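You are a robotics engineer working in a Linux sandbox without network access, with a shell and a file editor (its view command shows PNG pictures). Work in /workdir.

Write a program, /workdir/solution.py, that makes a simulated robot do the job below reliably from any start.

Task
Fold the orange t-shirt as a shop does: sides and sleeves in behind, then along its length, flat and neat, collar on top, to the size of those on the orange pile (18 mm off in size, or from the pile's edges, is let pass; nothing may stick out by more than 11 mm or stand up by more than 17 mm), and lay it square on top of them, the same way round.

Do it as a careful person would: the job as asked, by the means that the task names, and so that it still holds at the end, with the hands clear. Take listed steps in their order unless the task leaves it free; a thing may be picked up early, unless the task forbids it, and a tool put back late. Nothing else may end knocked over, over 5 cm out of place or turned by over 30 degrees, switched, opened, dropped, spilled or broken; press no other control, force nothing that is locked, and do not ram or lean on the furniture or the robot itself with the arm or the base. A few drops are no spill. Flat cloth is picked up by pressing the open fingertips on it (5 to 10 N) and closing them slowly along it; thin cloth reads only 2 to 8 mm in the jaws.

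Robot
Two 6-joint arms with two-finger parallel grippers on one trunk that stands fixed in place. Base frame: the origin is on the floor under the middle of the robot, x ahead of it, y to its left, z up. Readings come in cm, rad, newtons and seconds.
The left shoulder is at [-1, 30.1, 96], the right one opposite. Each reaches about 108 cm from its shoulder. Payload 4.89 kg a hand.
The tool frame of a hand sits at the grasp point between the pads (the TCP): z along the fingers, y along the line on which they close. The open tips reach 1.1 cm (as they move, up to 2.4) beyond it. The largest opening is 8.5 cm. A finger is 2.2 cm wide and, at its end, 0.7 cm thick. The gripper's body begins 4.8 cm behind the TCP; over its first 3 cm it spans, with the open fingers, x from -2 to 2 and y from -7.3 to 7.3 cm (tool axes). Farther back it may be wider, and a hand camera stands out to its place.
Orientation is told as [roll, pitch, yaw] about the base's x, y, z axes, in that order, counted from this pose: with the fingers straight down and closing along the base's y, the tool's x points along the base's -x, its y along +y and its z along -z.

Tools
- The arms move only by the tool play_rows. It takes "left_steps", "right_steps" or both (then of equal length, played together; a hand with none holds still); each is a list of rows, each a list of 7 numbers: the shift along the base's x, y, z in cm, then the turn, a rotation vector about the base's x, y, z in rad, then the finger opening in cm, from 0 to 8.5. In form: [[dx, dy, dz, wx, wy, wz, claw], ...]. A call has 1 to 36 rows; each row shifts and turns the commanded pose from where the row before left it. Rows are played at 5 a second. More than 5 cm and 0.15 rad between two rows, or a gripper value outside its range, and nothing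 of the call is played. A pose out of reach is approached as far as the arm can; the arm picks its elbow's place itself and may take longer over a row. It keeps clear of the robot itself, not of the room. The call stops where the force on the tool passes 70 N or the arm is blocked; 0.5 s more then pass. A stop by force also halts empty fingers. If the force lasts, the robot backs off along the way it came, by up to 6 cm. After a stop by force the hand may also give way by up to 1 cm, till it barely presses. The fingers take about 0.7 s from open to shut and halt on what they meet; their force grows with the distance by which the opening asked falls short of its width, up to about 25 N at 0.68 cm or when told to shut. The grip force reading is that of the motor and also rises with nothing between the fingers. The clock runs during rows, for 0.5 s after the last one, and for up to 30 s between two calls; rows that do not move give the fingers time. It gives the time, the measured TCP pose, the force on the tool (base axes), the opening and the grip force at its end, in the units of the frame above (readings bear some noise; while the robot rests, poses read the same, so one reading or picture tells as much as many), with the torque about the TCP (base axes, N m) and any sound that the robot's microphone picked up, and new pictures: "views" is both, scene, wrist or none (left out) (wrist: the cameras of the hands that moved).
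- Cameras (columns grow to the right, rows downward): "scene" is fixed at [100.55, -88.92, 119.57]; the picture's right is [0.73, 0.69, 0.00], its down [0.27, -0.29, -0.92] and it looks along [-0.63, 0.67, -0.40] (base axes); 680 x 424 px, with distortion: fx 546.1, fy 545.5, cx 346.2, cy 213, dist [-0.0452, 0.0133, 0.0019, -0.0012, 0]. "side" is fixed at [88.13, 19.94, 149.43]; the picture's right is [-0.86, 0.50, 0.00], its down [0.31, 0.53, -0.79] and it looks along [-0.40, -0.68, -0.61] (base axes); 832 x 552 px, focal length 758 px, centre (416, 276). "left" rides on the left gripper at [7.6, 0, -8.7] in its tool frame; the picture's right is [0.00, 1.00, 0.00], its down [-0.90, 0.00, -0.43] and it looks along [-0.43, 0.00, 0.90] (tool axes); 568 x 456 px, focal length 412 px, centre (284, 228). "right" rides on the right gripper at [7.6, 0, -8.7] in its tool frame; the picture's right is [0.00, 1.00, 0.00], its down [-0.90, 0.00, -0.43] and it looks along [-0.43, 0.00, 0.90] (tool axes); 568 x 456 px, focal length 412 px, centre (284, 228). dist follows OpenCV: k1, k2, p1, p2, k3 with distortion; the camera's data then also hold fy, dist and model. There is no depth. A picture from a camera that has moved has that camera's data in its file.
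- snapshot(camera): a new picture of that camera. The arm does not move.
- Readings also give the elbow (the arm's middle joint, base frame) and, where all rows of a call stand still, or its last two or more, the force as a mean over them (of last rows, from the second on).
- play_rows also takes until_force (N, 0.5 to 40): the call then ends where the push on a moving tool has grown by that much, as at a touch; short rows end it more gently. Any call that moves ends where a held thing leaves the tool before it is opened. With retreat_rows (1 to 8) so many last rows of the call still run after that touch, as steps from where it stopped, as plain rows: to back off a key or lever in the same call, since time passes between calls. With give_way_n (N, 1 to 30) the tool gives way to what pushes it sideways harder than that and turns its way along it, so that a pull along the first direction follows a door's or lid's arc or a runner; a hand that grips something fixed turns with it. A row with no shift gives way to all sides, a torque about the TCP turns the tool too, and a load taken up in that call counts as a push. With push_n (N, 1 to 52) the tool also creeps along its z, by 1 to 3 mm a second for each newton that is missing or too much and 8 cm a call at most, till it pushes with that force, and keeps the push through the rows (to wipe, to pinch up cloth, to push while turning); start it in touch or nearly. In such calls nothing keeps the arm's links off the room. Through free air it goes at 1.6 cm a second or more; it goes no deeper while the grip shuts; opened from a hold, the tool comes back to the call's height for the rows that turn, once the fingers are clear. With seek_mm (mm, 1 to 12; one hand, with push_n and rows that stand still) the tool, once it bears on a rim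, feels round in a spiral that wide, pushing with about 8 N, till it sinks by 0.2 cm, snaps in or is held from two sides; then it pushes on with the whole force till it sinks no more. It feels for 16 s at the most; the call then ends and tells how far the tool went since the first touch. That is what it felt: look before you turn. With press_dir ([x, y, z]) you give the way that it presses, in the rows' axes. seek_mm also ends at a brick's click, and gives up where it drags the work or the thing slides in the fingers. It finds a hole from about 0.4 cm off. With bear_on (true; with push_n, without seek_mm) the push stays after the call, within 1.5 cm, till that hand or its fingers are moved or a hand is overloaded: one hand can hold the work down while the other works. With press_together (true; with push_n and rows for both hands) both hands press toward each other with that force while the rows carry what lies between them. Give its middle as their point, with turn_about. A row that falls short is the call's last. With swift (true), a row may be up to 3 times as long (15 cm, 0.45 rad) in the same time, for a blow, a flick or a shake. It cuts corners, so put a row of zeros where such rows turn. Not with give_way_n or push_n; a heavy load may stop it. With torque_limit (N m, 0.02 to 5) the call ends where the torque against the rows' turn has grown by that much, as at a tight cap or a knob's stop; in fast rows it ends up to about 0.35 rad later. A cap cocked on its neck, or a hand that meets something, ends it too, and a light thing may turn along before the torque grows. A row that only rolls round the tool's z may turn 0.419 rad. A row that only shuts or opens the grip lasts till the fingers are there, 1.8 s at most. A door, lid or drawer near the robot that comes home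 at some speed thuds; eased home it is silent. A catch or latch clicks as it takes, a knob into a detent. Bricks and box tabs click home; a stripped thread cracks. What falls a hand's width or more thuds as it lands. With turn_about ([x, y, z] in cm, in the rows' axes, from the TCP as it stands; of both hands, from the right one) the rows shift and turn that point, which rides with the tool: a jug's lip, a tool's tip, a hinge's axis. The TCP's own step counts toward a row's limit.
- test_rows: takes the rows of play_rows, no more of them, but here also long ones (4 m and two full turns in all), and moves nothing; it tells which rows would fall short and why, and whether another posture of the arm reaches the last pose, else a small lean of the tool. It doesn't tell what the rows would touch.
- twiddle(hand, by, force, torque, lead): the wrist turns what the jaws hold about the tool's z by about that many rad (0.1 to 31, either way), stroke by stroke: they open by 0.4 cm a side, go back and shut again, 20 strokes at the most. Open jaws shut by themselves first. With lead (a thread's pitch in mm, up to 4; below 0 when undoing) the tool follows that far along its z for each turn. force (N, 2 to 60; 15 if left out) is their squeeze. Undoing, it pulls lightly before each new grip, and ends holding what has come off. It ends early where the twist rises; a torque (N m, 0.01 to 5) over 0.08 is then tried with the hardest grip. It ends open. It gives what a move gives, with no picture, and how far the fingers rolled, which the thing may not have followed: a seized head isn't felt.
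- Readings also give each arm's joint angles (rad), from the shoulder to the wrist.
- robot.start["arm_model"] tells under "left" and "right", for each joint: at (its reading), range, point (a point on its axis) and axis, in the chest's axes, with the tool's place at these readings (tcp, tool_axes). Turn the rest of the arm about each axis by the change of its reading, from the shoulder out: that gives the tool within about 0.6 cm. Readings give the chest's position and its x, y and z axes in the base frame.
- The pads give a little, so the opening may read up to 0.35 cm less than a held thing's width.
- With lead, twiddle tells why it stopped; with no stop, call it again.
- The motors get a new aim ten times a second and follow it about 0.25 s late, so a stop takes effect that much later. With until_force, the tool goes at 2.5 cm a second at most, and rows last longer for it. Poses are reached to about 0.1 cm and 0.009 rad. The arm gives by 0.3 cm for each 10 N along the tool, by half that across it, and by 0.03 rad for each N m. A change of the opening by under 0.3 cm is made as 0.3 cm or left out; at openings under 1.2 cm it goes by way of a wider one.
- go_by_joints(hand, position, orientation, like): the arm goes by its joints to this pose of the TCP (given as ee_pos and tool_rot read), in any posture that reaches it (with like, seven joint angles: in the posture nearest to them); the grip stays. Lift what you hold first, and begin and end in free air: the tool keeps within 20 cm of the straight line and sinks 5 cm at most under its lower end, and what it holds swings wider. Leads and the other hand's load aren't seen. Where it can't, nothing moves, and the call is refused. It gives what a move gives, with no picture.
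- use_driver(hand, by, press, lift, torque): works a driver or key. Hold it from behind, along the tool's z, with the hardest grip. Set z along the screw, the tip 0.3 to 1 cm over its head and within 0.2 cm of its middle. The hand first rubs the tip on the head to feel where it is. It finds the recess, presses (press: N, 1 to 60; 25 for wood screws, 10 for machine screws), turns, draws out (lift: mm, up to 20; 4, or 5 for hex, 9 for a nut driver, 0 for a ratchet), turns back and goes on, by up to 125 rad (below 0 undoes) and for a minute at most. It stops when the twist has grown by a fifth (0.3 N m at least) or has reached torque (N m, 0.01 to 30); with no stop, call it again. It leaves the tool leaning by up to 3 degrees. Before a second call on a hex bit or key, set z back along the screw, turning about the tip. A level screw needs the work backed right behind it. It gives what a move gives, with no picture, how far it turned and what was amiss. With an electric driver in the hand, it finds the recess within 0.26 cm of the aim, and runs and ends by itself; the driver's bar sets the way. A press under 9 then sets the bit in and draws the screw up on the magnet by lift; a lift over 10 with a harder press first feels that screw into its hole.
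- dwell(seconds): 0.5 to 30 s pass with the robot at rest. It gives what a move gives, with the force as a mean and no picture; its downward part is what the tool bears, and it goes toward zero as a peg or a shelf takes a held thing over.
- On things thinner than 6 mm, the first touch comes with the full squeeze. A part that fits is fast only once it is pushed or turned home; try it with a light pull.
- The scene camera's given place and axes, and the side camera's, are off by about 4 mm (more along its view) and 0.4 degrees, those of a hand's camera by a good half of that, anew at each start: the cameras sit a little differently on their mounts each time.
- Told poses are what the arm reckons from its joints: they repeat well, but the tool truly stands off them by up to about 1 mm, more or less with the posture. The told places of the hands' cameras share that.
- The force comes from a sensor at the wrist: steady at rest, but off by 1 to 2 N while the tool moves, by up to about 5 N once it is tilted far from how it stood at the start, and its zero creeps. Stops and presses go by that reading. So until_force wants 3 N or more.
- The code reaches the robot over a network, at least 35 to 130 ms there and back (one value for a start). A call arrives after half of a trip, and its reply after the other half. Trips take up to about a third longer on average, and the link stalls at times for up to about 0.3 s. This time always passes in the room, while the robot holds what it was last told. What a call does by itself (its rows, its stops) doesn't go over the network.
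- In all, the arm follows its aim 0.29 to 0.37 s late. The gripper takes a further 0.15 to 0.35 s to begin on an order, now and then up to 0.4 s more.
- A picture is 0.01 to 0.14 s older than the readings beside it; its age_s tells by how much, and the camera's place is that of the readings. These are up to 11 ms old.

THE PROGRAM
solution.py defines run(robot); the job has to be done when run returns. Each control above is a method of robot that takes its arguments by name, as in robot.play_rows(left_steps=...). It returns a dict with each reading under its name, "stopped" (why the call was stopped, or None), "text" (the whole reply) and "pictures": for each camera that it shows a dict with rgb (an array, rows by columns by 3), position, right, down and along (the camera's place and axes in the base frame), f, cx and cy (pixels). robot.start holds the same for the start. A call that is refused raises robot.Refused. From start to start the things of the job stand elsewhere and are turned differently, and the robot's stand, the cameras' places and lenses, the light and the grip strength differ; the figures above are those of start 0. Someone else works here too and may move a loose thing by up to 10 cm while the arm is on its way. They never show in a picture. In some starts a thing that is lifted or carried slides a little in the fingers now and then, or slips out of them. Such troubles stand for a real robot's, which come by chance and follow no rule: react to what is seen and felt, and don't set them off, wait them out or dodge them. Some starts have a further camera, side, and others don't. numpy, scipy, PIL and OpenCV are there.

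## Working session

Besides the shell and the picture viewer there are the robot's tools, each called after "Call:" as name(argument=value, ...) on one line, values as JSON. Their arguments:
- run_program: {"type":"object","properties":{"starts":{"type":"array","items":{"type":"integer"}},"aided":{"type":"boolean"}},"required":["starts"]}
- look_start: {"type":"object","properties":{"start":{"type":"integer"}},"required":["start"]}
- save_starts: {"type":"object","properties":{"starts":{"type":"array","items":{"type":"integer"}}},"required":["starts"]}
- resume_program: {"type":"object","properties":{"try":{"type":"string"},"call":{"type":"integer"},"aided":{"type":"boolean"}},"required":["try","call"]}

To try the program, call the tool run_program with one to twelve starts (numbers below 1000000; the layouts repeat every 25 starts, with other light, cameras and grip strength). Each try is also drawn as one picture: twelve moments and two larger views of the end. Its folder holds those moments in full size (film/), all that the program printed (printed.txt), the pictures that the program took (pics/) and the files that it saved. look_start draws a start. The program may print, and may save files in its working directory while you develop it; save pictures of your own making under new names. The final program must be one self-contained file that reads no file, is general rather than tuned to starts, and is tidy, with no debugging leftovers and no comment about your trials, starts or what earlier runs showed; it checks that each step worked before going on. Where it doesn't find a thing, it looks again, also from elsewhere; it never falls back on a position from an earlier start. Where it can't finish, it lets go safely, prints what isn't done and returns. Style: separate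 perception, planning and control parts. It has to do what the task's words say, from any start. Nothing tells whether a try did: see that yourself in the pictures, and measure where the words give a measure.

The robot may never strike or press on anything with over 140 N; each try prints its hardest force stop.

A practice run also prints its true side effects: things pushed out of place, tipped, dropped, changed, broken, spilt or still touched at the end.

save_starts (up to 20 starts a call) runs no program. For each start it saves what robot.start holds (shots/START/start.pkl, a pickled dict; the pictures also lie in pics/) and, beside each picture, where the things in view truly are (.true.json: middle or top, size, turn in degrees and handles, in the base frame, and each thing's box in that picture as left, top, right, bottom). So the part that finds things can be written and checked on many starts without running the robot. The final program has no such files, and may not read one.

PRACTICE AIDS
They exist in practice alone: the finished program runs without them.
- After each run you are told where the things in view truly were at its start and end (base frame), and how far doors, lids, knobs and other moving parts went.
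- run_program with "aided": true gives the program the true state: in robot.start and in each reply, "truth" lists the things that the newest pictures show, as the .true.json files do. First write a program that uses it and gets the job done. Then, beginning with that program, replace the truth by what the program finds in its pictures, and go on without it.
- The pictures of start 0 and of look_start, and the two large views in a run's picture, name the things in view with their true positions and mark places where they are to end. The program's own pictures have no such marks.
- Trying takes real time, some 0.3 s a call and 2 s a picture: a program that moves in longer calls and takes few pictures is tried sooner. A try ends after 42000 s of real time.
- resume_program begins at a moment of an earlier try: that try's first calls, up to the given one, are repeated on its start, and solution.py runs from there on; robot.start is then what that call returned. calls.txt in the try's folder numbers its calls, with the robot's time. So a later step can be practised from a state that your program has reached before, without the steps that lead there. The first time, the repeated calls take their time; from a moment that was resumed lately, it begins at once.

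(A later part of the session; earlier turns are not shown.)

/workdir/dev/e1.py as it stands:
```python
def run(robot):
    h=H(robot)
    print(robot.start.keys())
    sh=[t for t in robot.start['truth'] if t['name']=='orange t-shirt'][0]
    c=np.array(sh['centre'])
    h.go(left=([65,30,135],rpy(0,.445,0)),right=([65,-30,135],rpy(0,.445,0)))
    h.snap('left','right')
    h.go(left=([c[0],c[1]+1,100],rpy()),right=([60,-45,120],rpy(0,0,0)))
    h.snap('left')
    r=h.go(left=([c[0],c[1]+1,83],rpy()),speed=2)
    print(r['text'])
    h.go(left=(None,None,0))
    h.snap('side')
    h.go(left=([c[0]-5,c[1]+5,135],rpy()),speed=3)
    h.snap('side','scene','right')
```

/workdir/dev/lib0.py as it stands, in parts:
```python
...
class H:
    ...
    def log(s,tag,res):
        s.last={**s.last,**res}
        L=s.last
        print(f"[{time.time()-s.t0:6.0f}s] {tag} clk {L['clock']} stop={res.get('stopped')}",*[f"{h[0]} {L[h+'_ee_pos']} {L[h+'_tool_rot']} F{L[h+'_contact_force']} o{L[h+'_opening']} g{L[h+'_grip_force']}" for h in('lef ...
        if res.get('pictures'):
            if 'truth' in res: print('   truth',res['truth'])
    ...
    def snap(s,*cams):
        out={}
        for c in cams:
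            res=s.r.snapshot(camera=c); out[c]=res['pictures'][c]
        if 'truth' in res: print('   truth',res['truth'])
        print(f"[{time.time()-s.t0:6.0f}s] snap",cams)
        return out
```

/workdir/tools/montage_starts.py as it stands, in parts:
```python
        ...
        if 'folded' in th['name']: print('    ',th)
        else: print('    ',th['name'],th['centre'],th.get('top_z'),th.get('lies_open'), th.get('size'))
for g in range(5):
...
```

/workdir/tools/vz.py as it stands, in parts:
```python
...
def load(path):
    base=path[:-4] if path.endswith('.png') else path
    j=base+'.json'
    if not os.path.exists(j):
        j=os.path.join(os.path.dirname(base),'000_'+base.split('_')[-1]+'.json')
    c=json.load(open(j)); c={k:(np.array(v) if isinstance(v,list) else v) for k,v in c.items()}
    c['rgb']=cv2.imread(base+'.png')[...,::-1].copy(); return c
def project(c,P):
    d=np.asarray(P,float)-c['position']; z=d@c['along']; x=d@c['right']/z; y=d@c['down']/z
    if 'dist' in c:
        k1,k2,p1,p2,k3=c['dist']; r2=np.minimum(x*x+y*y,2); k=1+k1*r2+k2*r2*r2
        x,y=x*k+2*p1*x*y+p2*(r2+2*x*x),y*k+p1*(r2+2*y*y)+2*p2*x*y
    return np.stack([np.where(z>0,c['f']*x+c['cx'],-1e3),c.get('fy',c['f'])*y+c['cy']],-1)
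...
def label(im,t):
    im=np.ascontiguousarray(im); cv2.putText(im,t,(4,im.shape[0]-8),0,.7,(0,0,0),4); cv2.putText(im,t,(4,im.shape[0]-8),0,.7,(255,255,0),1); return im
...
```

View /workdir/view/m.jpg

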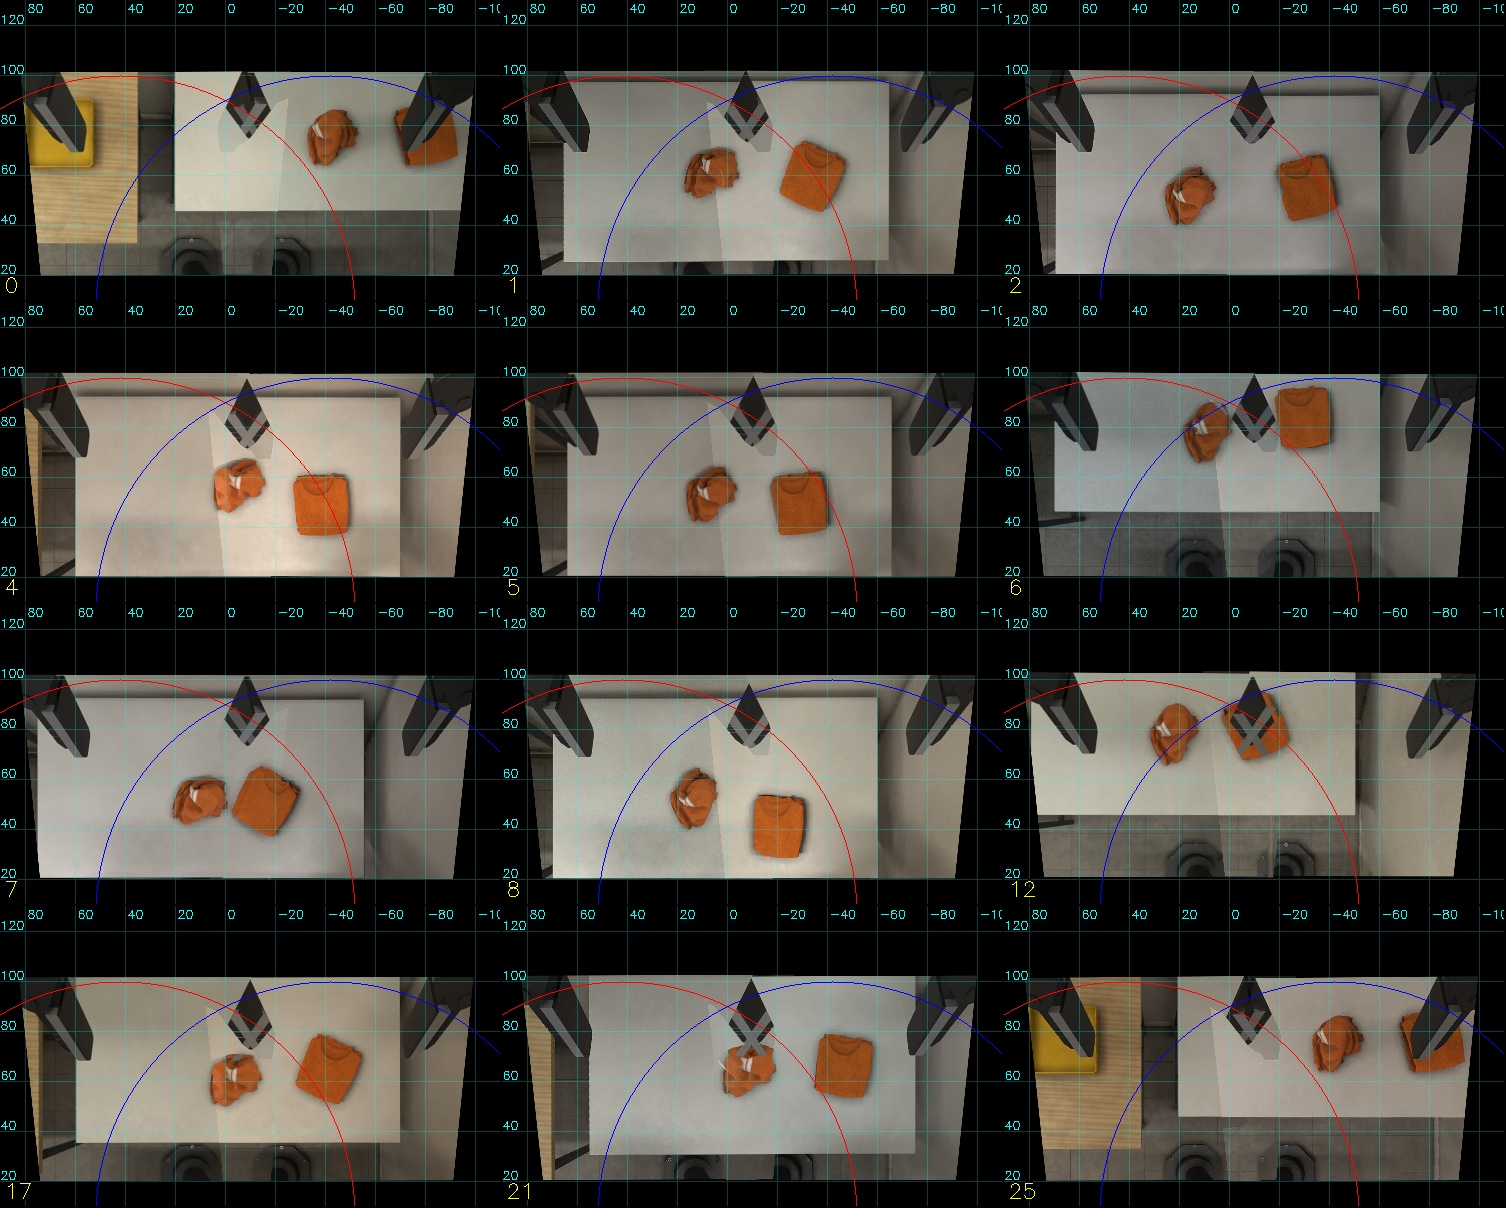

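```bash
cd /workdir; cat > dev/a_geom.py <<'E'
import time, pickle
import cv2
import numpy as np
from scipy import ndimage
from scipy.spatial.transform import Rotation

HANDS = ("left", "right")
UP = np.array([0.0, 0.0, 1.0])
WIDE_OPEN = 8.5


def unit(v):
    v = np.asarray(v, float)
    return v / max(np.linalg.norm(v), 1e-9)


def normal_of(v):
    """The plane vector turned a quarter turn to the left."""
    return np.array([-v[1], v[0]])


def heading(angle):
    return np.array([np.cos(angle), np.sin(angle)])


def angle_of(v):
    return float(np.arctan2(v[1], v[0]))


def wrap(angle, period=2 * np.pi):
    return (angle + period / 2) % period - period / 2


def at_height(xy, z):
    return np.array([xy[0], xy[1], z], float)


def other(hand):
    return HANDS[hand == "left"]


def attitude(yaw=0.0, lean=0.0, toward=(1.0, 0.0)):
    """Tool turn: fingers down, yawed, then leaned so that they point toward a direction."""
    axis = np.cross(at_height(unit(toward), 0), UP)
    return Rotation.from_rotvec(axis * lean) * Rotation.from_rotvec(UP * yaw)


ARM_BASE = {"left": np.array([6.0, 42.0]), "right": np.array([6.0, -42.0])}
SHOULDER_Z, ARM_LENGTH, WRIST_ASIDE, WRIST_AHEAD, TOOL_LENGTH = 96.0, 81.6, 13.4, 10.0, 24.2


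def reach_left(hand, position, turn):
    """How many cm of the arm's length are to spare at this pose."""
    fingers = turn.apply(-UP)
    wrist = np.asarray(position) - TOOL_LENGTH * fingers - at_height(ARM_BASE[hand], SHOULDER_Z)
    radius = np.hypot(wrist[0], wrist[1])
    if radius < WRIST_ASIDE + 8:
        return -1.0
    swing = np.arcsin(WRIST_ASIDE / radius) * (1 if hand == "left" else -1)
    outward = at_height(heading(angle_of(wrist) + swing), 0)
    link = unit(np.cross(np.cross(UP, outward), -fingers))
    joint = wrist - WRIST_AHEAD * link
    span = np.hypot(joint @ outward, joint[2])
    return min(ARM_LENGTH - span, span - 16.0)


def easy_attitude(hand, position, yaw=0.0, spare=2.5, most=1.35):
    """The least outward lean of the tool with which the hand gets to a position."""
    outward = np.asarray(position[:2]) - ARM_BASE[hand]
    turns = [attitude(yaw, lean, outward) for lean in np.arange(0, most, 0.05)]
    spares = np.array([reach_left(hand, position, turn) for turn in turns])
    return turns[int(np.argmax(np.minimum(spares, spare)))]
E
cat > dev/b_percep.py <<'E'


# ---------------------------------------------------------------- perception
CELL = 0.25
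MAP_X, MAP_Y = (12.0, 124.0), (-112.0, 96.0)
MAP_SHAPE = (int((MAP_X[1] - MAP_X[0]) / CELL), int((MAP_Y[1] - MAP_Y[0]) / CELL))


def cell_to_xy(rows, cols):
    return np.stack([MAP_X[1] - np.asarray(rows) * CELL, MAP_Y[1] - np.asarray(cols) * CELL], -1)


def xy_to_cell(xy):
    xy = np.asarray(xy, float)
    return (MAP_X[1] - xy[..., 0]) / CELL, (MAP_Y[1] - xy[..., 1]) / CELL


MAP_XY = cell_to_xy(*np.indices(MAP_SHAPE))


def project(picture, points):
    offset = np.asarray(points, float) - picture["position"]
    depth = np.maximum(offset @ picture["along"], 1e-3)
    u = picture["f"] * (offset @ picture["right"]) / depth + picture["cx"]
    v = picture["f"] * (offset @ picture["down"]) / depth + picture["cy"]
    return np.stack([u, v], -1) - 0.5


def clear_of_fingers(picture):
    """The pixels of a hand camera that the open fingers don't cover."""
    height, width = picture["rgb"].shape[:2]
    clear = np.ones((height, width), np.uint8)
    outline = np.array([(-0.32, 0.125), (-0.44, 0.125), (-0.8, 0.45), (-0.8, 0.7), (-0.44, 0.7), (-0.305, 0.3)])
    for side in (1, -1):
        corners = outline * (side, 1) * picture["f"] + (picture["cx"], picture["cy"])
        cv2.fillPoly(clear, [corners.astype(np.int32)], 0)
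    clear[:2] = clear[-2:] = clear[:, :2] = clear[:, -2:] = 0
    return clear


def flatten(picture, z):
    """A hand camera's picture laid on the level plane z, and how steeply it sees each cell."""
    points = np.dstack([MAP_XY, np.full(MAP_SHAPE, z)])
    pixels = np.clip(project(picture, points), -10, 2000).astype(np.float32)
    rgb = cv2.remap(np.asarray(picture["rgb"]), pixels, None, cv2.INTER_LINEAR)
    seen = cv2.remap(clear_of_fingers(picture), pixels, None, cv2.INTER_NEAREST)
    offset = picture["position"] - points
    return rgb, seen * offset[..., 2] / np.linalg.norm(offset, axis=-1)


def orange(rgb):
    r, g, b = np.moveaxis(cv2.GaussianBlur(rgb, (0, 0), 0.6).astype(np.float32), -1, 0)
    return (r - g > 0.17 * (r + g)) & (r - b > 0.3 * (r + b)) & (r > 28)


def disc(radius):
    size = 2 * int(round(radius / CELL)) + 1
    return cv2.getStructuringElement(cv2.MORPH_ELLIPSE, (size, size))


def grown(mask, radius):
    change = cv2.dilate if radius > 0 else cv2.erode
    return change(mask.astype(np.uint8), disc(abs(radius))) > 0


class TopView:
    """The table from above, joined from hand-camera pictures."""

    def __init__(self, pictures, z):
        self.pictures = pictures
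        layers, steepness = map(np.array, zip(*(flatten(p, z) for p in pictures)))
        best = steepness.argmax(0)
        self.rgb = np.take_along_axis(layers, best[None, ..., None], 0)[0]
        self.seen = steepness.max(0) > 0
        self.rgb[~self.seen] = 0
        self.orange = orange(self.rgb) & self.seen

    def blobs(self, least_area=40.0):
        labels, count = ndimage.label(grown(grown(self.orange, 0.3), -0.3))
        masks = [labels == i + 1 for i in range(count) if (labels == i + 1).sum() * CELL ** 2 > least_area]
        return [ndimage.binary_fill_holes(m) for m in sorted(masks, key=np.sum, reverse=True)]


def points_of(mask):
    return MAP_XY[mask]


def table_bounds(view, inside):
    """Near, far and left edge of the light table top round a place on it."""
    grey = cv2.GaussianBlur(view.rgb.astype(np.float32).mean(2), (0, 0), 1.0)
    usable = grown(view.seen & ~grown(view.orange, 3), -1)
    row, col = (int(c) for c in xy_to_cell(inside))

    def edge(image, ok, start, step, lane):
        level = np.log(image[:, lane] + 5)
        drop = level - np.roll(level, -6 * step, 0)
        valid = ok[:, lane] & np.roll(ok[:, lane], -6 * step, 0)
        score = np.array([np.median(d[v]) if v.sum() > 30 else 0 for d, v in zip(drop, valid)])
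        index = np.arange(start, len(score) - 7 if step > 0 else 7, step)
        hits = np.flatnonzero(score[index] > 0.12)
        if not len(hits):
            return None
        near = index[hits[0]:hits[0] + 8]
        return near[score[near].argmax()] + 3 * step

    lane = slice(max(col - 120, 0), col + 80)
    near, far = edge(grey, usable, row, 1, lane), edge(grey, usable, row, -1, lane)
    left = edge(grey.T, usable.T, col, -1, slice(row - 60, row + 80))
    return (None if near is None else MAP_X[1] - near * CELL, None if far is None else MAP_X[1] - far * CELL,
            None if left is None else MAP_Y[1] - left * CELL)


def tip_of(mask, direction, depth=4.0):
    """Where to pinch the cloth's farthest tip in a direction, and the way the tip points."""
    points = points_of(grown(grown(mask, -0.5), 0.5))
    end = points[np.argmax(points @ unit(direction))]
    middle = points[np.linalg.norm(points - end, axis=1) < depth].mean(0)
    return middle, unit(end - middle)
E
cat > dev/c_control.py <<'E'


# ---------------------------------------------------------------- control
ROWS_PER_CALL = 36


class Arms:
    """Moves the two hands and keeps the newest readings."""

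    def __init__(self, robot):
        self.robot = robot
        self.reading = dict(robot.start)
        self.grip = {h: 0.0 if self.reading[h + "_grip_force"] > 8 else min(self.opening(h), WIDE_OPEN) for h in HANDS}

    def position(self, hand):
        return np.array(self.reading[hand + "_ee_pos"], float)

    def turn(self, hand):
        return Rotation.from_euler("xyz", self.reading[hand + "_tool_rot"])

    def force(self, hand):
        return np.array(self.reading[hand + "_contact_force"], float)

    def opening(self, hand):
        return float(self.reading[hand + "_opening"])

    def play(self, rows, **options):
        """Plays rows, given by hand; returns why they were stopped, or None."""
        count = len(next(iter(rows.values())))
        for first in range(0, count, ROWS_PER_CALL):
            steps = {h + "_steps": np.asarray(r, float)[first:first + ROWS_PER_CALL].tolist() for h, r in rows.items()}
            reply = self.robot.play_rows(**steps, **options)
            self.reading.update(reply)
            for hand in rows:
                self.grip[hand] = steps[hand + "_steps"][-1][6]
            if reply["stopped"]:
                return reply["stopped"]
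        return None

    def travel(self, routes, speed=22.0, **options):
        """Takes hands through lists of (position, turn) together, easing in and out."""
        routes = {h: [(self.position(h), self.turn(h))] + list(r) for h, r in routes.items()}
        spans = np.max([[max(np.linalg.norm(b[0] - a[0]) / (speed / 5), (b[1] * a[1].inv()).magnitude() / 0.135, 1e-3)
                         for a, b in zip(r, r[1:])] for r in routes.values()], axis=0)
        marks = np.concatenate([[0], np.cumsum(spans)])
        pace = np.ones(int(np.ceil(marks[-1] + 1)))
        pace[[0, -1]] = 0.5
        times = np.concatenate([[0], np.cumsum(pace)]) * marks[-1] / pace.sum()
        rows = {}
        for hand, route in routes.items():
            poses = []
            for t in times:
                i = min(np.searchsorted(marks, t, "right") - 1, len(spans) - 1)
                share = (t - marks[i]) / spans[i]
                (p, a), (q, b) = route[i], route[i + 1]
                poses.append((p + share * (q - p), Rotation.from_rotvec(share * (b * a.inv()).as_rotvec()) * a))
            rows[hand] = [[*(q - p), *(b * a.inv()).as_rotvec(), self.grip[hand]] for (p, a), (q, b) in zip(poses, poses[1:])]
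        return self.play(rows, **options)

    def go(self, poses, **options):
        return self.travel({h: [pose] for h, pose in poses.items()}, **options)

    def shift(self, shifts, **options):
        return self.go({h: (self.position(h) + s, self.turn(h)) for h, s in shifts.items()}, **options)

    def picture(self, hand):
        return self.robot.snapshot(camera=hand)["pictures"][hand]
E
cat > dev/x_debug.py <<'E'


class Spy:
    """Development wrapper: logs every call."""
    def __init__(s, robot):
        s.r = robot; s.start = robot.start; s.t0 = time.time(); s.n = 0; s.truth = robot.start.get('truth'); s.Refused = robot.Refused; s.k=0
        s.f = open('log.txt', 'w')
    def note(s, *a):
        print(*a, file=s.f, flush=True)
    def __getattr__(s, name):
        def call(**k):
            res = getattr(s.r, name)(**k); s.n += 1
            if res.get('truth'): s.truth = res['truth']
            if name == 'snapshot': s.note(f"#{s.n} snap {k['camera']}")
            elif 'clock' in res:
                hs = [h for h in HANDS if h + '_steps' in k] or HANDS
                opts = {a: b for a, b in k.items() if not a.endswith('_steps')}
                s.note(f"#{s.n} [{time.time()-s.t0:.0f}s] t={res['clock']} n={len(k.get(hs[0]+'_steps',[]))}", opts or '', res['stopped'] or '',
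                       *[f"{h[0].upper()}{np.round(res[h+'_ee_pos'],2).tolist()} {np.round(res[h+'_tool_rot'],2).tolist()} F{res[h+'_contact_force']} o{res[h+'_opening']} g{res[h+'_grip_force']}" for h in hs])
            return res
        return call
    def shirt(s):
        return next((t for t in s.truth or [] if t['name'] == 'orange t-shirt'), None)
    def show(s, view, name, marks=(), lines=()):
        im = np.ascontiguousarray(view.rgb[..., ::-1])
        px = lambda p: tuple(int(round(float(c))) for c in xy_to_cell(np.asarray(p)[:2])[::-1])
        s.k += 1
        cv2.imwrite(f'raw{s.k:02d}_{name}.png', im)
        t = s.shirt()
        if t:
            for p, l in zip(t['own_corners'] + [t['neck']], ['H', 'h', 'S', 's', 'N']):
                cv2.circle(im, px(p), 2, (255, 0, 0), -1); cv2.putText(im, l, px(p), 0, .45, (255, 0, 0), 1)
            s.note('  truth', name, {a: t[a] for a in ('own_corners', 'neck', 'top_z', 'lies_open')})
        for p in marks: cv2.circle(im, px(p), 4, (0, 255, 0), 1)
        for l in lines: cv2.polylines(im, [np.array([px(p) for p in l])], False, (255, 255, 0), 1)
        cv2.imwrite(f'top{s.k:02d}_{name}.png', im)
E
cat > /tmp/t.py <<'E'
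import sys; sys.path.insert(0,'tools')
from vz import *
exec(open('dev/a_geom.py').read()+open('dev/b_percep.py').read())
for s in [0,1,2,4,5,6,7,8,12,17,21,25]:
    r=f'runs/005_start{s}/pics/'
    a=load(glob.glob(r+'00[1-9]_left.png')[0]);b=load(glob.glob(r+'00[1-9]_right.png')[0])
    t=time.time(); v=TopView([a,b],74); B=v.blobs()
    cs=[points_of(m).mean(0) for m in B]
    c=max(cs[:2],key=lambda c:c[1])
    print(s,[(np.round(c,1),m.sum()/16) for c,m in zip(cs,B)],table_bounds(v,c),time.time()-t)
print(reach_left('left',[62.43,28.42,129.76],Rotation.from_euler('xyz',[0,.356,0])),reach_left('left',[59.23,-5.7,127.22],attitude()))
E
python3 /tmp/t.py
```

```text
0 [(array([ 75.6, -42.1]), np.float64(295.1875)), (array([ 69.6, -85.2]), np.float64(124.125))] (np.float64(46.0), None, np.float64(20.5)) 0.12684154510498047
1 [(array([ 59.6, -33.7]), np.float64(491.1875)), (array([61.2,  6.6]), np.float64(310.5))] (np.float64(25.75), np.float64(97.25), np.float64(65.75)) 0.1207420825958252
2 [(array([ 55.2, -30.5]), np.float64(489.75)), (array([51.8, 16.4]), np.float64(308.125))] (None, np.float64(92.5), np.float64(69.5)) 0.16056442260742188
4 [(array([ 49.1, -38.3]), np.float64(499.9375)), (array([56.7, -4.6]), np.float64(299.375))] (None, np.float64(92.25), np.float64(60.25)) 0.1940310001373291
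5 [(array([ 49.6, -28.7]), np.float64(496.0625)), (array([53.3,  7. ]), np.float64(306.0625))] (None, np.float64(92.5), np.float64(64.25)) 0.11405754089355469
6 [(array([ 84.3, -30.1]), np.float64(465.5625)), (array([78.2,  9.8]), np.float64(281.5))] (np.float64(46.25), None, np.float64(70.25)) 0.1118779182434082
7 [(array([ 50.8, -15.9]), np.float64(473.9375)), (array([51.8, 10.4]), np.float64(301.9375))] (None, np.float64(92.5), np.float64(75.5)) 0.11487078666687012
8 [(array([ 41.3, -19.4]), np.float64(510.0625)), (array([52.3, 13.3]), np.float64(305.9375))] (None, np.float64(92.25), np.float64(70.0)) 0.11953449249267578
12 [(array([78.6, 22.6]), np.float64(314.375)), (array([ 73.7, -13. ]), np.float64(122.875))] (np.float64(45.75), None, None) 0.11445093154907227
17 [(array([ 65., -41.]), np.float64(492.3125)), (array([61.3, -3.2]), np.float64(323.125))] (np.float64(35.5), None, np.float64(59.75)) 0.11516189575195312
21 [(array([ 66.3, -46.2]), np.float64(496.3125)), (array([65.3, -7.9]), np.float64(334.9375))] (np.float64(31.0), None, np.float64(55.5)) 0.1014258861541748
25 [(array([ 75.5, -42.6]), np.float64(307.5)), (array([ 69.9, -85.8]), np.float64(158.125))] (np.float64(45.75), None, np.float64(20.75)) 0.10609555244445801
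-0.09945217769406156 -0.231408101327105
```

```bash
cd /workdir; cat > dev/e3.py <<'E'


def tip_reach(opening):
    return 2.4 - (5.72 - np.sqrt(5.72 ** 2 - (opening / 2 - 0.49) ** 2))


class Job:
    def __init__(s, robot):
        s.robot = robot; s.arms = Arms(robot); s.z = 74.0

    def look(s, name, x=50, ys=None):
        a = s.arms
        ys = ys or {'left': s.mid + 22, 'right': s.mid - 22}
        poses = {}
        for h in HANDS:
            a.grip[h] = WIDE_OPEN
            xx, zz = x, 132
            while reach_left(h, [xx, ys[h], zz], attitude(0, -0.3)) < 1: xx -= 1; zz -= 0.7
            poses[h] = (np.array([xx, ys[h], zz]), attitude(0, -0.3))
        a.travel({h: [(at_height(a.position(h), max(a.position(h)[2], s.z + 14)), a.turn(h)), poses[h]] for h in HANDS})
        pics = [a.picture(h) for h in HANDS]
        a.go({h: (poses[h][0], attitude(0, 0.05)) for h in HANDS})
        pics += [a.picture(h) for h in HANDS]
        v = TopView(pics, s.z + 0.5)
        s.view = v
        s.robot.show(v, name)
        return v

    def shirt(s):
        B = s.view.blobs()
        return max((m for m in B if np.linalg.norm(points_of(m).mean(0) - s.pile) > 12), key=np.sum)

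    def pinch(s, targets, opening=4.5):
        """targets: hand -> (xy, closing direction)"""
        a = s.arms; routes = {}
        for h, (xy, closing) in targets.items():
            a.grip[h] = opening
            yaw = wrap(angle_of(closing) - np.pi / 2, np.pi)
            z = s.z + tip_reach(opening) + 0.5
            turn = easy_attitude(h, at_height(xy, z + 6), yaw)
            f = turn.apply(-UP)
            p = at_height(xy, s.z + 0.5) - f * tip_reach(opening)
            routes[h] = [(p + 8 * UP, turn), (p + 0.3 * UP, turn)]
        a.travel(routes)
        rows = [[0, 0, 0, 0, 0, 0, opening]] * 4
        a.play({h: rows for h in targets}, push_n=7)
        rows = [[0, 0, 0, 0, 0, 0, w] for w in np.linspace(opening, 0, 8)[1:]]
        a.play({h: rows for h in targets}, push_n=7)

    def release(s, hands, opening=3.5):
        a = s.arms
        a.play({h: [[0, 0, 0, 0, 0, 0, opening]] * 3 + [[0, 0, 1, 0, 0, 0, opening], [0, 0, 3, 0, 0, 0, opening], [0, 0, 4, 0, 0, 0, opening]] for h in hands})

    def pose(s, h, p, yaw):
        p = np.array(p, float)
        return p, easy_attitude(h, p, yaw)

    def string_out(s, h, height):
        a = s.arms
        yaw = a.turn(h).as_euler('xyz')[2]
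        y0, y1 = (s.lane_y[1], s.lane_y[0]) if h == 'left' else s.lane_y
        top = np.array([s.lane_x, y0, s.z + height]); end = np.array([s.lane_x, y0 + np.sign(y1 - y0) * min(height + 2, abs(y1 - y0)), s.z + 4])
        here = a.position(h)
        a.travel({h: [s.pose(h, [here[0], here[1], s.z + height * .6], yaw), s.pose(h, top, yaw)]})
        a.play({h: [[0, 0, 0, 0, 0, 0, 0]] * 2})
        s.robot.snapshot(camera='side')
        a.travel({h: [s.pose(h, top + (end - top) * k, yaw) for k in (.25, .5, .75, 1)]}, speed=20)
        s.release([h])
        return np.array([0, np.sign(y0 - y1)])

    def spread(s, height, drag):
        a = s.arms
        yaw = {h: a.turn(h).as_euler('xyz')[2] for h in HANDS}
        d = a.position('left') - a.position('right'); gap = np.linalg.norm(d)
        turn = wrap(np.pi / 2 - angle_of(d))
        yaw = {h: np.clip(yaw[h] + turn, -2, 2) for h in HANDS}
        x1 = s.near + 6; x0 = min(x1 + drag, 85)
        side = {'left': 1, 'right': -1}
        a.travel({h: [s.pose(h, a.position(h) + UP * 12, yaw[h] - turn), s.pose(h, [x0, s.mid + side[h] * (gap / 2 - 2), s.z + height], yaw[h])] for h in HANDS})
        s.robot.snapshot(camera='side')
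        for k in range(12):
            stop = a.play({h: [[0, side[h] * 0.5, 0, 0, 0, 0, 0]] * 8 for h in HANDS}, until_force=3.5)
            if stop: break
        s.robot.snapshot(camera='side'); s.robot.snapshot(camera='scene')
        gap = np.linalg.norm(a.position('left') - a.position('right'))
        s.robot.note('gap', gap)
        gap -= 1.5
        a.travel({h: [s.pose(h, [x0 + (x1 - x0) * k, s.mid + side[h] * gap / 2, s.z + height + (4 - height) * k], yaw[h]) for k in (.02, .33, .66, 1)] for h in HANDS}, speed=18)
        s.release(HANDS)

    def corner(s, i):
        p = np.array(s.robot.shirt()['own_corners'][i][:2])
        pts = points_of(s.shirt()); c = pts[np.linalg.norm(pts - p, axis=1) < 3.5].mean(0)
        return c, normal_of(unit(p - c))

    def setup(s):
        a = s.arms
        ys = {'left': max(a.position('left')[1], 20), 'right': a.position('right')[1]}
        v = s.look('survey', 42, ys)
        cs = [points_of(m) for m in v.blobs()[:2]]
        heap, pile = sorted(cs, key=lambda c: -c.mean(0)[1])
        s.pile = pile.mean(0)
        near, far, left = table_bounds(v, heap.mean(0))
        s.near = near or 20; s.left = left or 80
        s.lane_y = (pile[:, 1].max() + 8, min(s.left - 6, pile[:, 1].max() + 76))
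        s.lane_x = max(s.near + 17, 50)
        s.mid = np.mean(s.lane_y)
        s.robot.note('table', near, far, left, s.lane_y)
        return heap.mean(0)


def run(robot):
    j = Job(Spy(robot)); a = j.arms
    heap = j.setup()
    h = 'left' if j.mid > 0 else 'right'
    a.go({other(h): (np.array([40, -36 if h == 'left' else 42, 115]), attitude())})
    a.travel({h: [j.pose(h, at_height(heap, 95), 0), j.pose(h, at_height(heap, 82), 0)]})
    a.play({h: [[0, 0, 0, 0, 0, 0, 0]] * 2})
    d = j.string_out(h, 45)
    for k in range(2):
        j.look('lay%d' % k)
        p, ax = tip_of(j.shirt(), d)
        a.go({other(h): (np.array([40, -36 if h == 'left' else 42, 115]), attitude())})
        j.pinch({h: (p, normal_of(ax))})
        d = j.string_out(h, 68)
        if k == 0: break
    j.look('lay2')
    m = j.shirt()
    (p, ax), (q, bx) = tip_of(m, [0, 1]), tip_of(m, [0, -1])
    j.pinch({'left': (p, normal_of(ax)), 'right': (q, normal_of(bx))})
    j.spread(42, 42)
    j.look('diag')
    for pair, name, ht in (((2, 3), 'sleeves', 50), ((0, 1), 'hem', 56)):
        c = sorted([j.corner(i) for i in pair], key=lambda c: -c[0][1])
        if np.linalg.norm(c[0][0] - c[1][0]) < 18 or c[0][0][1] - c[1][0][1] < 8: break
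        j.pinch(dict(zip(HANDS, c)))
        j.spread(ht, 52)
        j.look(name)
E
cat > build.sh <<'E'
#!/bin/bash
cd /workdir; cat dev/a_geom.py dev/b_percep.py dev/c_control.py dev/x_debug.py "$@" > solution.py; python3 -m py_compile solution.py; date
E
chmod +x build.sh; ./build.sh dev/e3.py
```

```text
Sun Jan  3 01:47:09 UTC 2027
```

Call:
run_program(starts=[1,3,4,8,17,0], aided=true)

```text
start 1: the program ran to its end; ended at 171 s after 85 calls; force stops 0; side effects: none; picture: runs/006_start1/film.png
truly, at the start (base frame, cm): orange t-shirt middle [61.3, 6.3, 77.5], its own corners (two of the hem, then the upper outer ends) [[53.9, 9.4, 74.2], [61.6, 8.5, 74.1], [59.4, -3.6, 74.1], [58.1, 15.2, 74.3]], the middle of its top edge [68.2, -1.8, 74.2], 17% lying open; folded orange t-shirt middle [59.0, -34.4, 77.1], turned -112.0 degrees; folded orange t-shirt middle [60.0, -34.1, 75.0], turned -115.0 degrees
truly, at the end (base frame, cm): orange t-shirt middle [54.2, 20.7, 74.7], its own corners (two of the hem, then the upper outer ends) [[37.6, 2.5, 75.4], [37.8, 35.1, 75.2], [66.4, 40.8, 74.2], [66.6, 3.5, 75.1]], the middle of its top edge [76.2, 20.3, 74.2], 77% lying open

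start 3: the program crashed; ended at 162 s after 79 calls; force stops 0; side effects: none; picture: runs/006_start3/film.png
truly, at the start (base frame, cm): orange t-shirt middle [63.6, -10.3, 77.5], its own corners (two of the hem, then the upper outer ends) [[55.7, -8.3, 74.2], [63.6, -8.0, 74.1], [63.2, -20.3, 74.1], [59.1, -1.9, 74.3]], the middle of its top edge [71.6, -17.2, 74.2], 17% lying open; folded orange t-shirt middle [57.2, -37.0, 77.1], turned -99.0 degrees; folded orange t-shirt middle [58.2, -37.4, 75.0], turned -101.0 degrees
truly, at the end (base frame, cm): orange t-shirt middle [61.0, -37.5, 78.1], its own corners (two of the hem, then the upper outer ends) [[62.9, -39.8, 78.3], [81.6, -33.7, 74.2], [77.8, -33.5, 74.1], [35.2, -41.4, 75.0]], the middle of its top edge [58.4, -35.0, 78.3], 31% lying open
Traceback (most recent call last):
  File "solution.py", line 427, in run
    c = sorted([j.corner(i) for i in pair], key=lambda c: -c[0][1])
                ~~~~~~~~^^^
  File "solution.py", line 386, in corner
    pts = points_of(s.shirt()); c = pts[np.linalg.norm(pts - p, axis=1) < 3.5].mean(0)
                    ~~~~~~~^^
  File "solution.py", line 324, in shirt
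    return max((m for m in B if np.linalg.norm(points_of(m).mean(0) - s.pile) > 12), key=np.sum)
ValueError: max() iterable argument is empty

start 4: the program ran to its end; ended at 164 s after 84 calls; force stops 0; side effects: none; picture: runs/006_start4/film.png
truly, at the start (base frame, cm): orange t-shirt middle [57.4, -4.6, 77.5], its own corners (two of the hem, then the upper outer ends) [[49.4, -3.3, 74.2], [57.1, -2.3, 74.1], [58.0, -14.6, 74.1], [52.1, 3.3, 74.3]], the middle of its top edge [66.1, -10.7, 74.2], 17% lying open; folded orange t-shirt middle [49.4, -38.6, 77.1], turned -85.0 degrees; folded orange t-shirt middle [50.7, -37.8, 75.0], turned -88.0 degrees
truly, at the end (base frame, cm): orange t-shirt middle [47.1, 14.0, 74.7], its own corners (two of the hem, then the upper outer ends) [[32.0, -0.2, 74.7], [34.0, 29.8, 75.3], [61.4, 31.6, 75.9], [62.0, -4.9, 74.1]], the middle of its top edge [68.3, 14.4, 74.2], 74% lying open

start 8: the program ran to its end; ended at 106 s after 52 calls; force stops 0; side effects: none; picture: runs/006_start8/film.png
truly, at the start (base frame, cm): orange t-shirt middle [53.0, 13.8, 77.5], its own corners (two of the hem, then the upper outer ends) [[45.4, 10.9, 74.2], [51.6, 15.7, 74.1], [58.5, 5.4, 74.1], [44.5, 18.0, 74.3]], the middle of its top edge [63.6, 12.8, 74.2], 17% lying open; folded orange t-shirt middle [41.6, -20.6, 77.1], turned -92.0 degrees; folded orange t-shirt middle [42.5, -20.5, 75.0], turned -95.0 degrees
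truly, at the end (base frame, cm): orange t-shirt middle [33.1, 28.9, 75.5], its own corners (two of the hem, then the upper outer ends) [[40.9, 50.0, 74.2], [30.9, 54.7, 74.3], [32.9, 22.7, 74.1], [34.5, 26.3, 75.0]], the middle of its top edge [33.9, 8.7, 76.4], 41% lying open

start 17: the program ran to its end; ended at 140 s after 69 calls; force stops 0; side effects: none; picture: runs/006_start17/film.png
truly, at the start (base frame, cm): orange t-shirt middle [61.2, -3.1, 77.5], its own corners (two of the hem, then the upper outer ends) [[53.2, -1.7, 74.2], [61.0, -0.8, 74.1], [61.6, -13.1, 74.1], [56.1, 4.9, 74.3]], the middle of its top edge [69.8, -9.4, 74.2], 17% lying open; folded orange t-shirt middle [64.8, -41.2, 77.1], turned -113.0 degrees; folded orange t-shirt middle [65.8, -40.8, 75.0], turned -115.0 degrees
truly, at the end (base frame, cm): orange t-shirt middle [47.7, 5.4, 75.0], its own corners (two of the hem, then the upper outer ends) [[62.8, 3.1, 74.7], [67.7, 16.3, 74.2], [42.5, 29.7, 75.7], [42.0, -1.9, 77.7]], the middle of its top edge [50.7, 4.0, 75.4], 47% lying open

start 0: the program ran to its end; ended at 133 s after 69 calls; force stops 0; side effects: none; picture: runs/006_start0/film.png
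truly, at the start (base frame, cm): orange t-shirt middle [75.2, -42.0, 77.5], its own corners (two of the hem, then the upper outer ends) [[67.1, -41.8, 74.2], [74.6, -39.8, 74.1], [77.1, -51.8, 74.1], [68.9, -34.9, 74.3]], the middle of its top edge [84.6, -47.0, 74.2], 17% lying open
truly, at the end (base frame, cm): orange t-shirt middle [70.9, -45.7, 75.7], its own corners (two of the hem, then the upper outer ends) [[90.0, -47.2, 74.2], [74.6, -55.0, 75.2], [51.2, -51.7, 75.2], [83.2, -39.2, 75.0]], the middle of its top edge [71.7, -48.4, 77.2], 29% lying open
```

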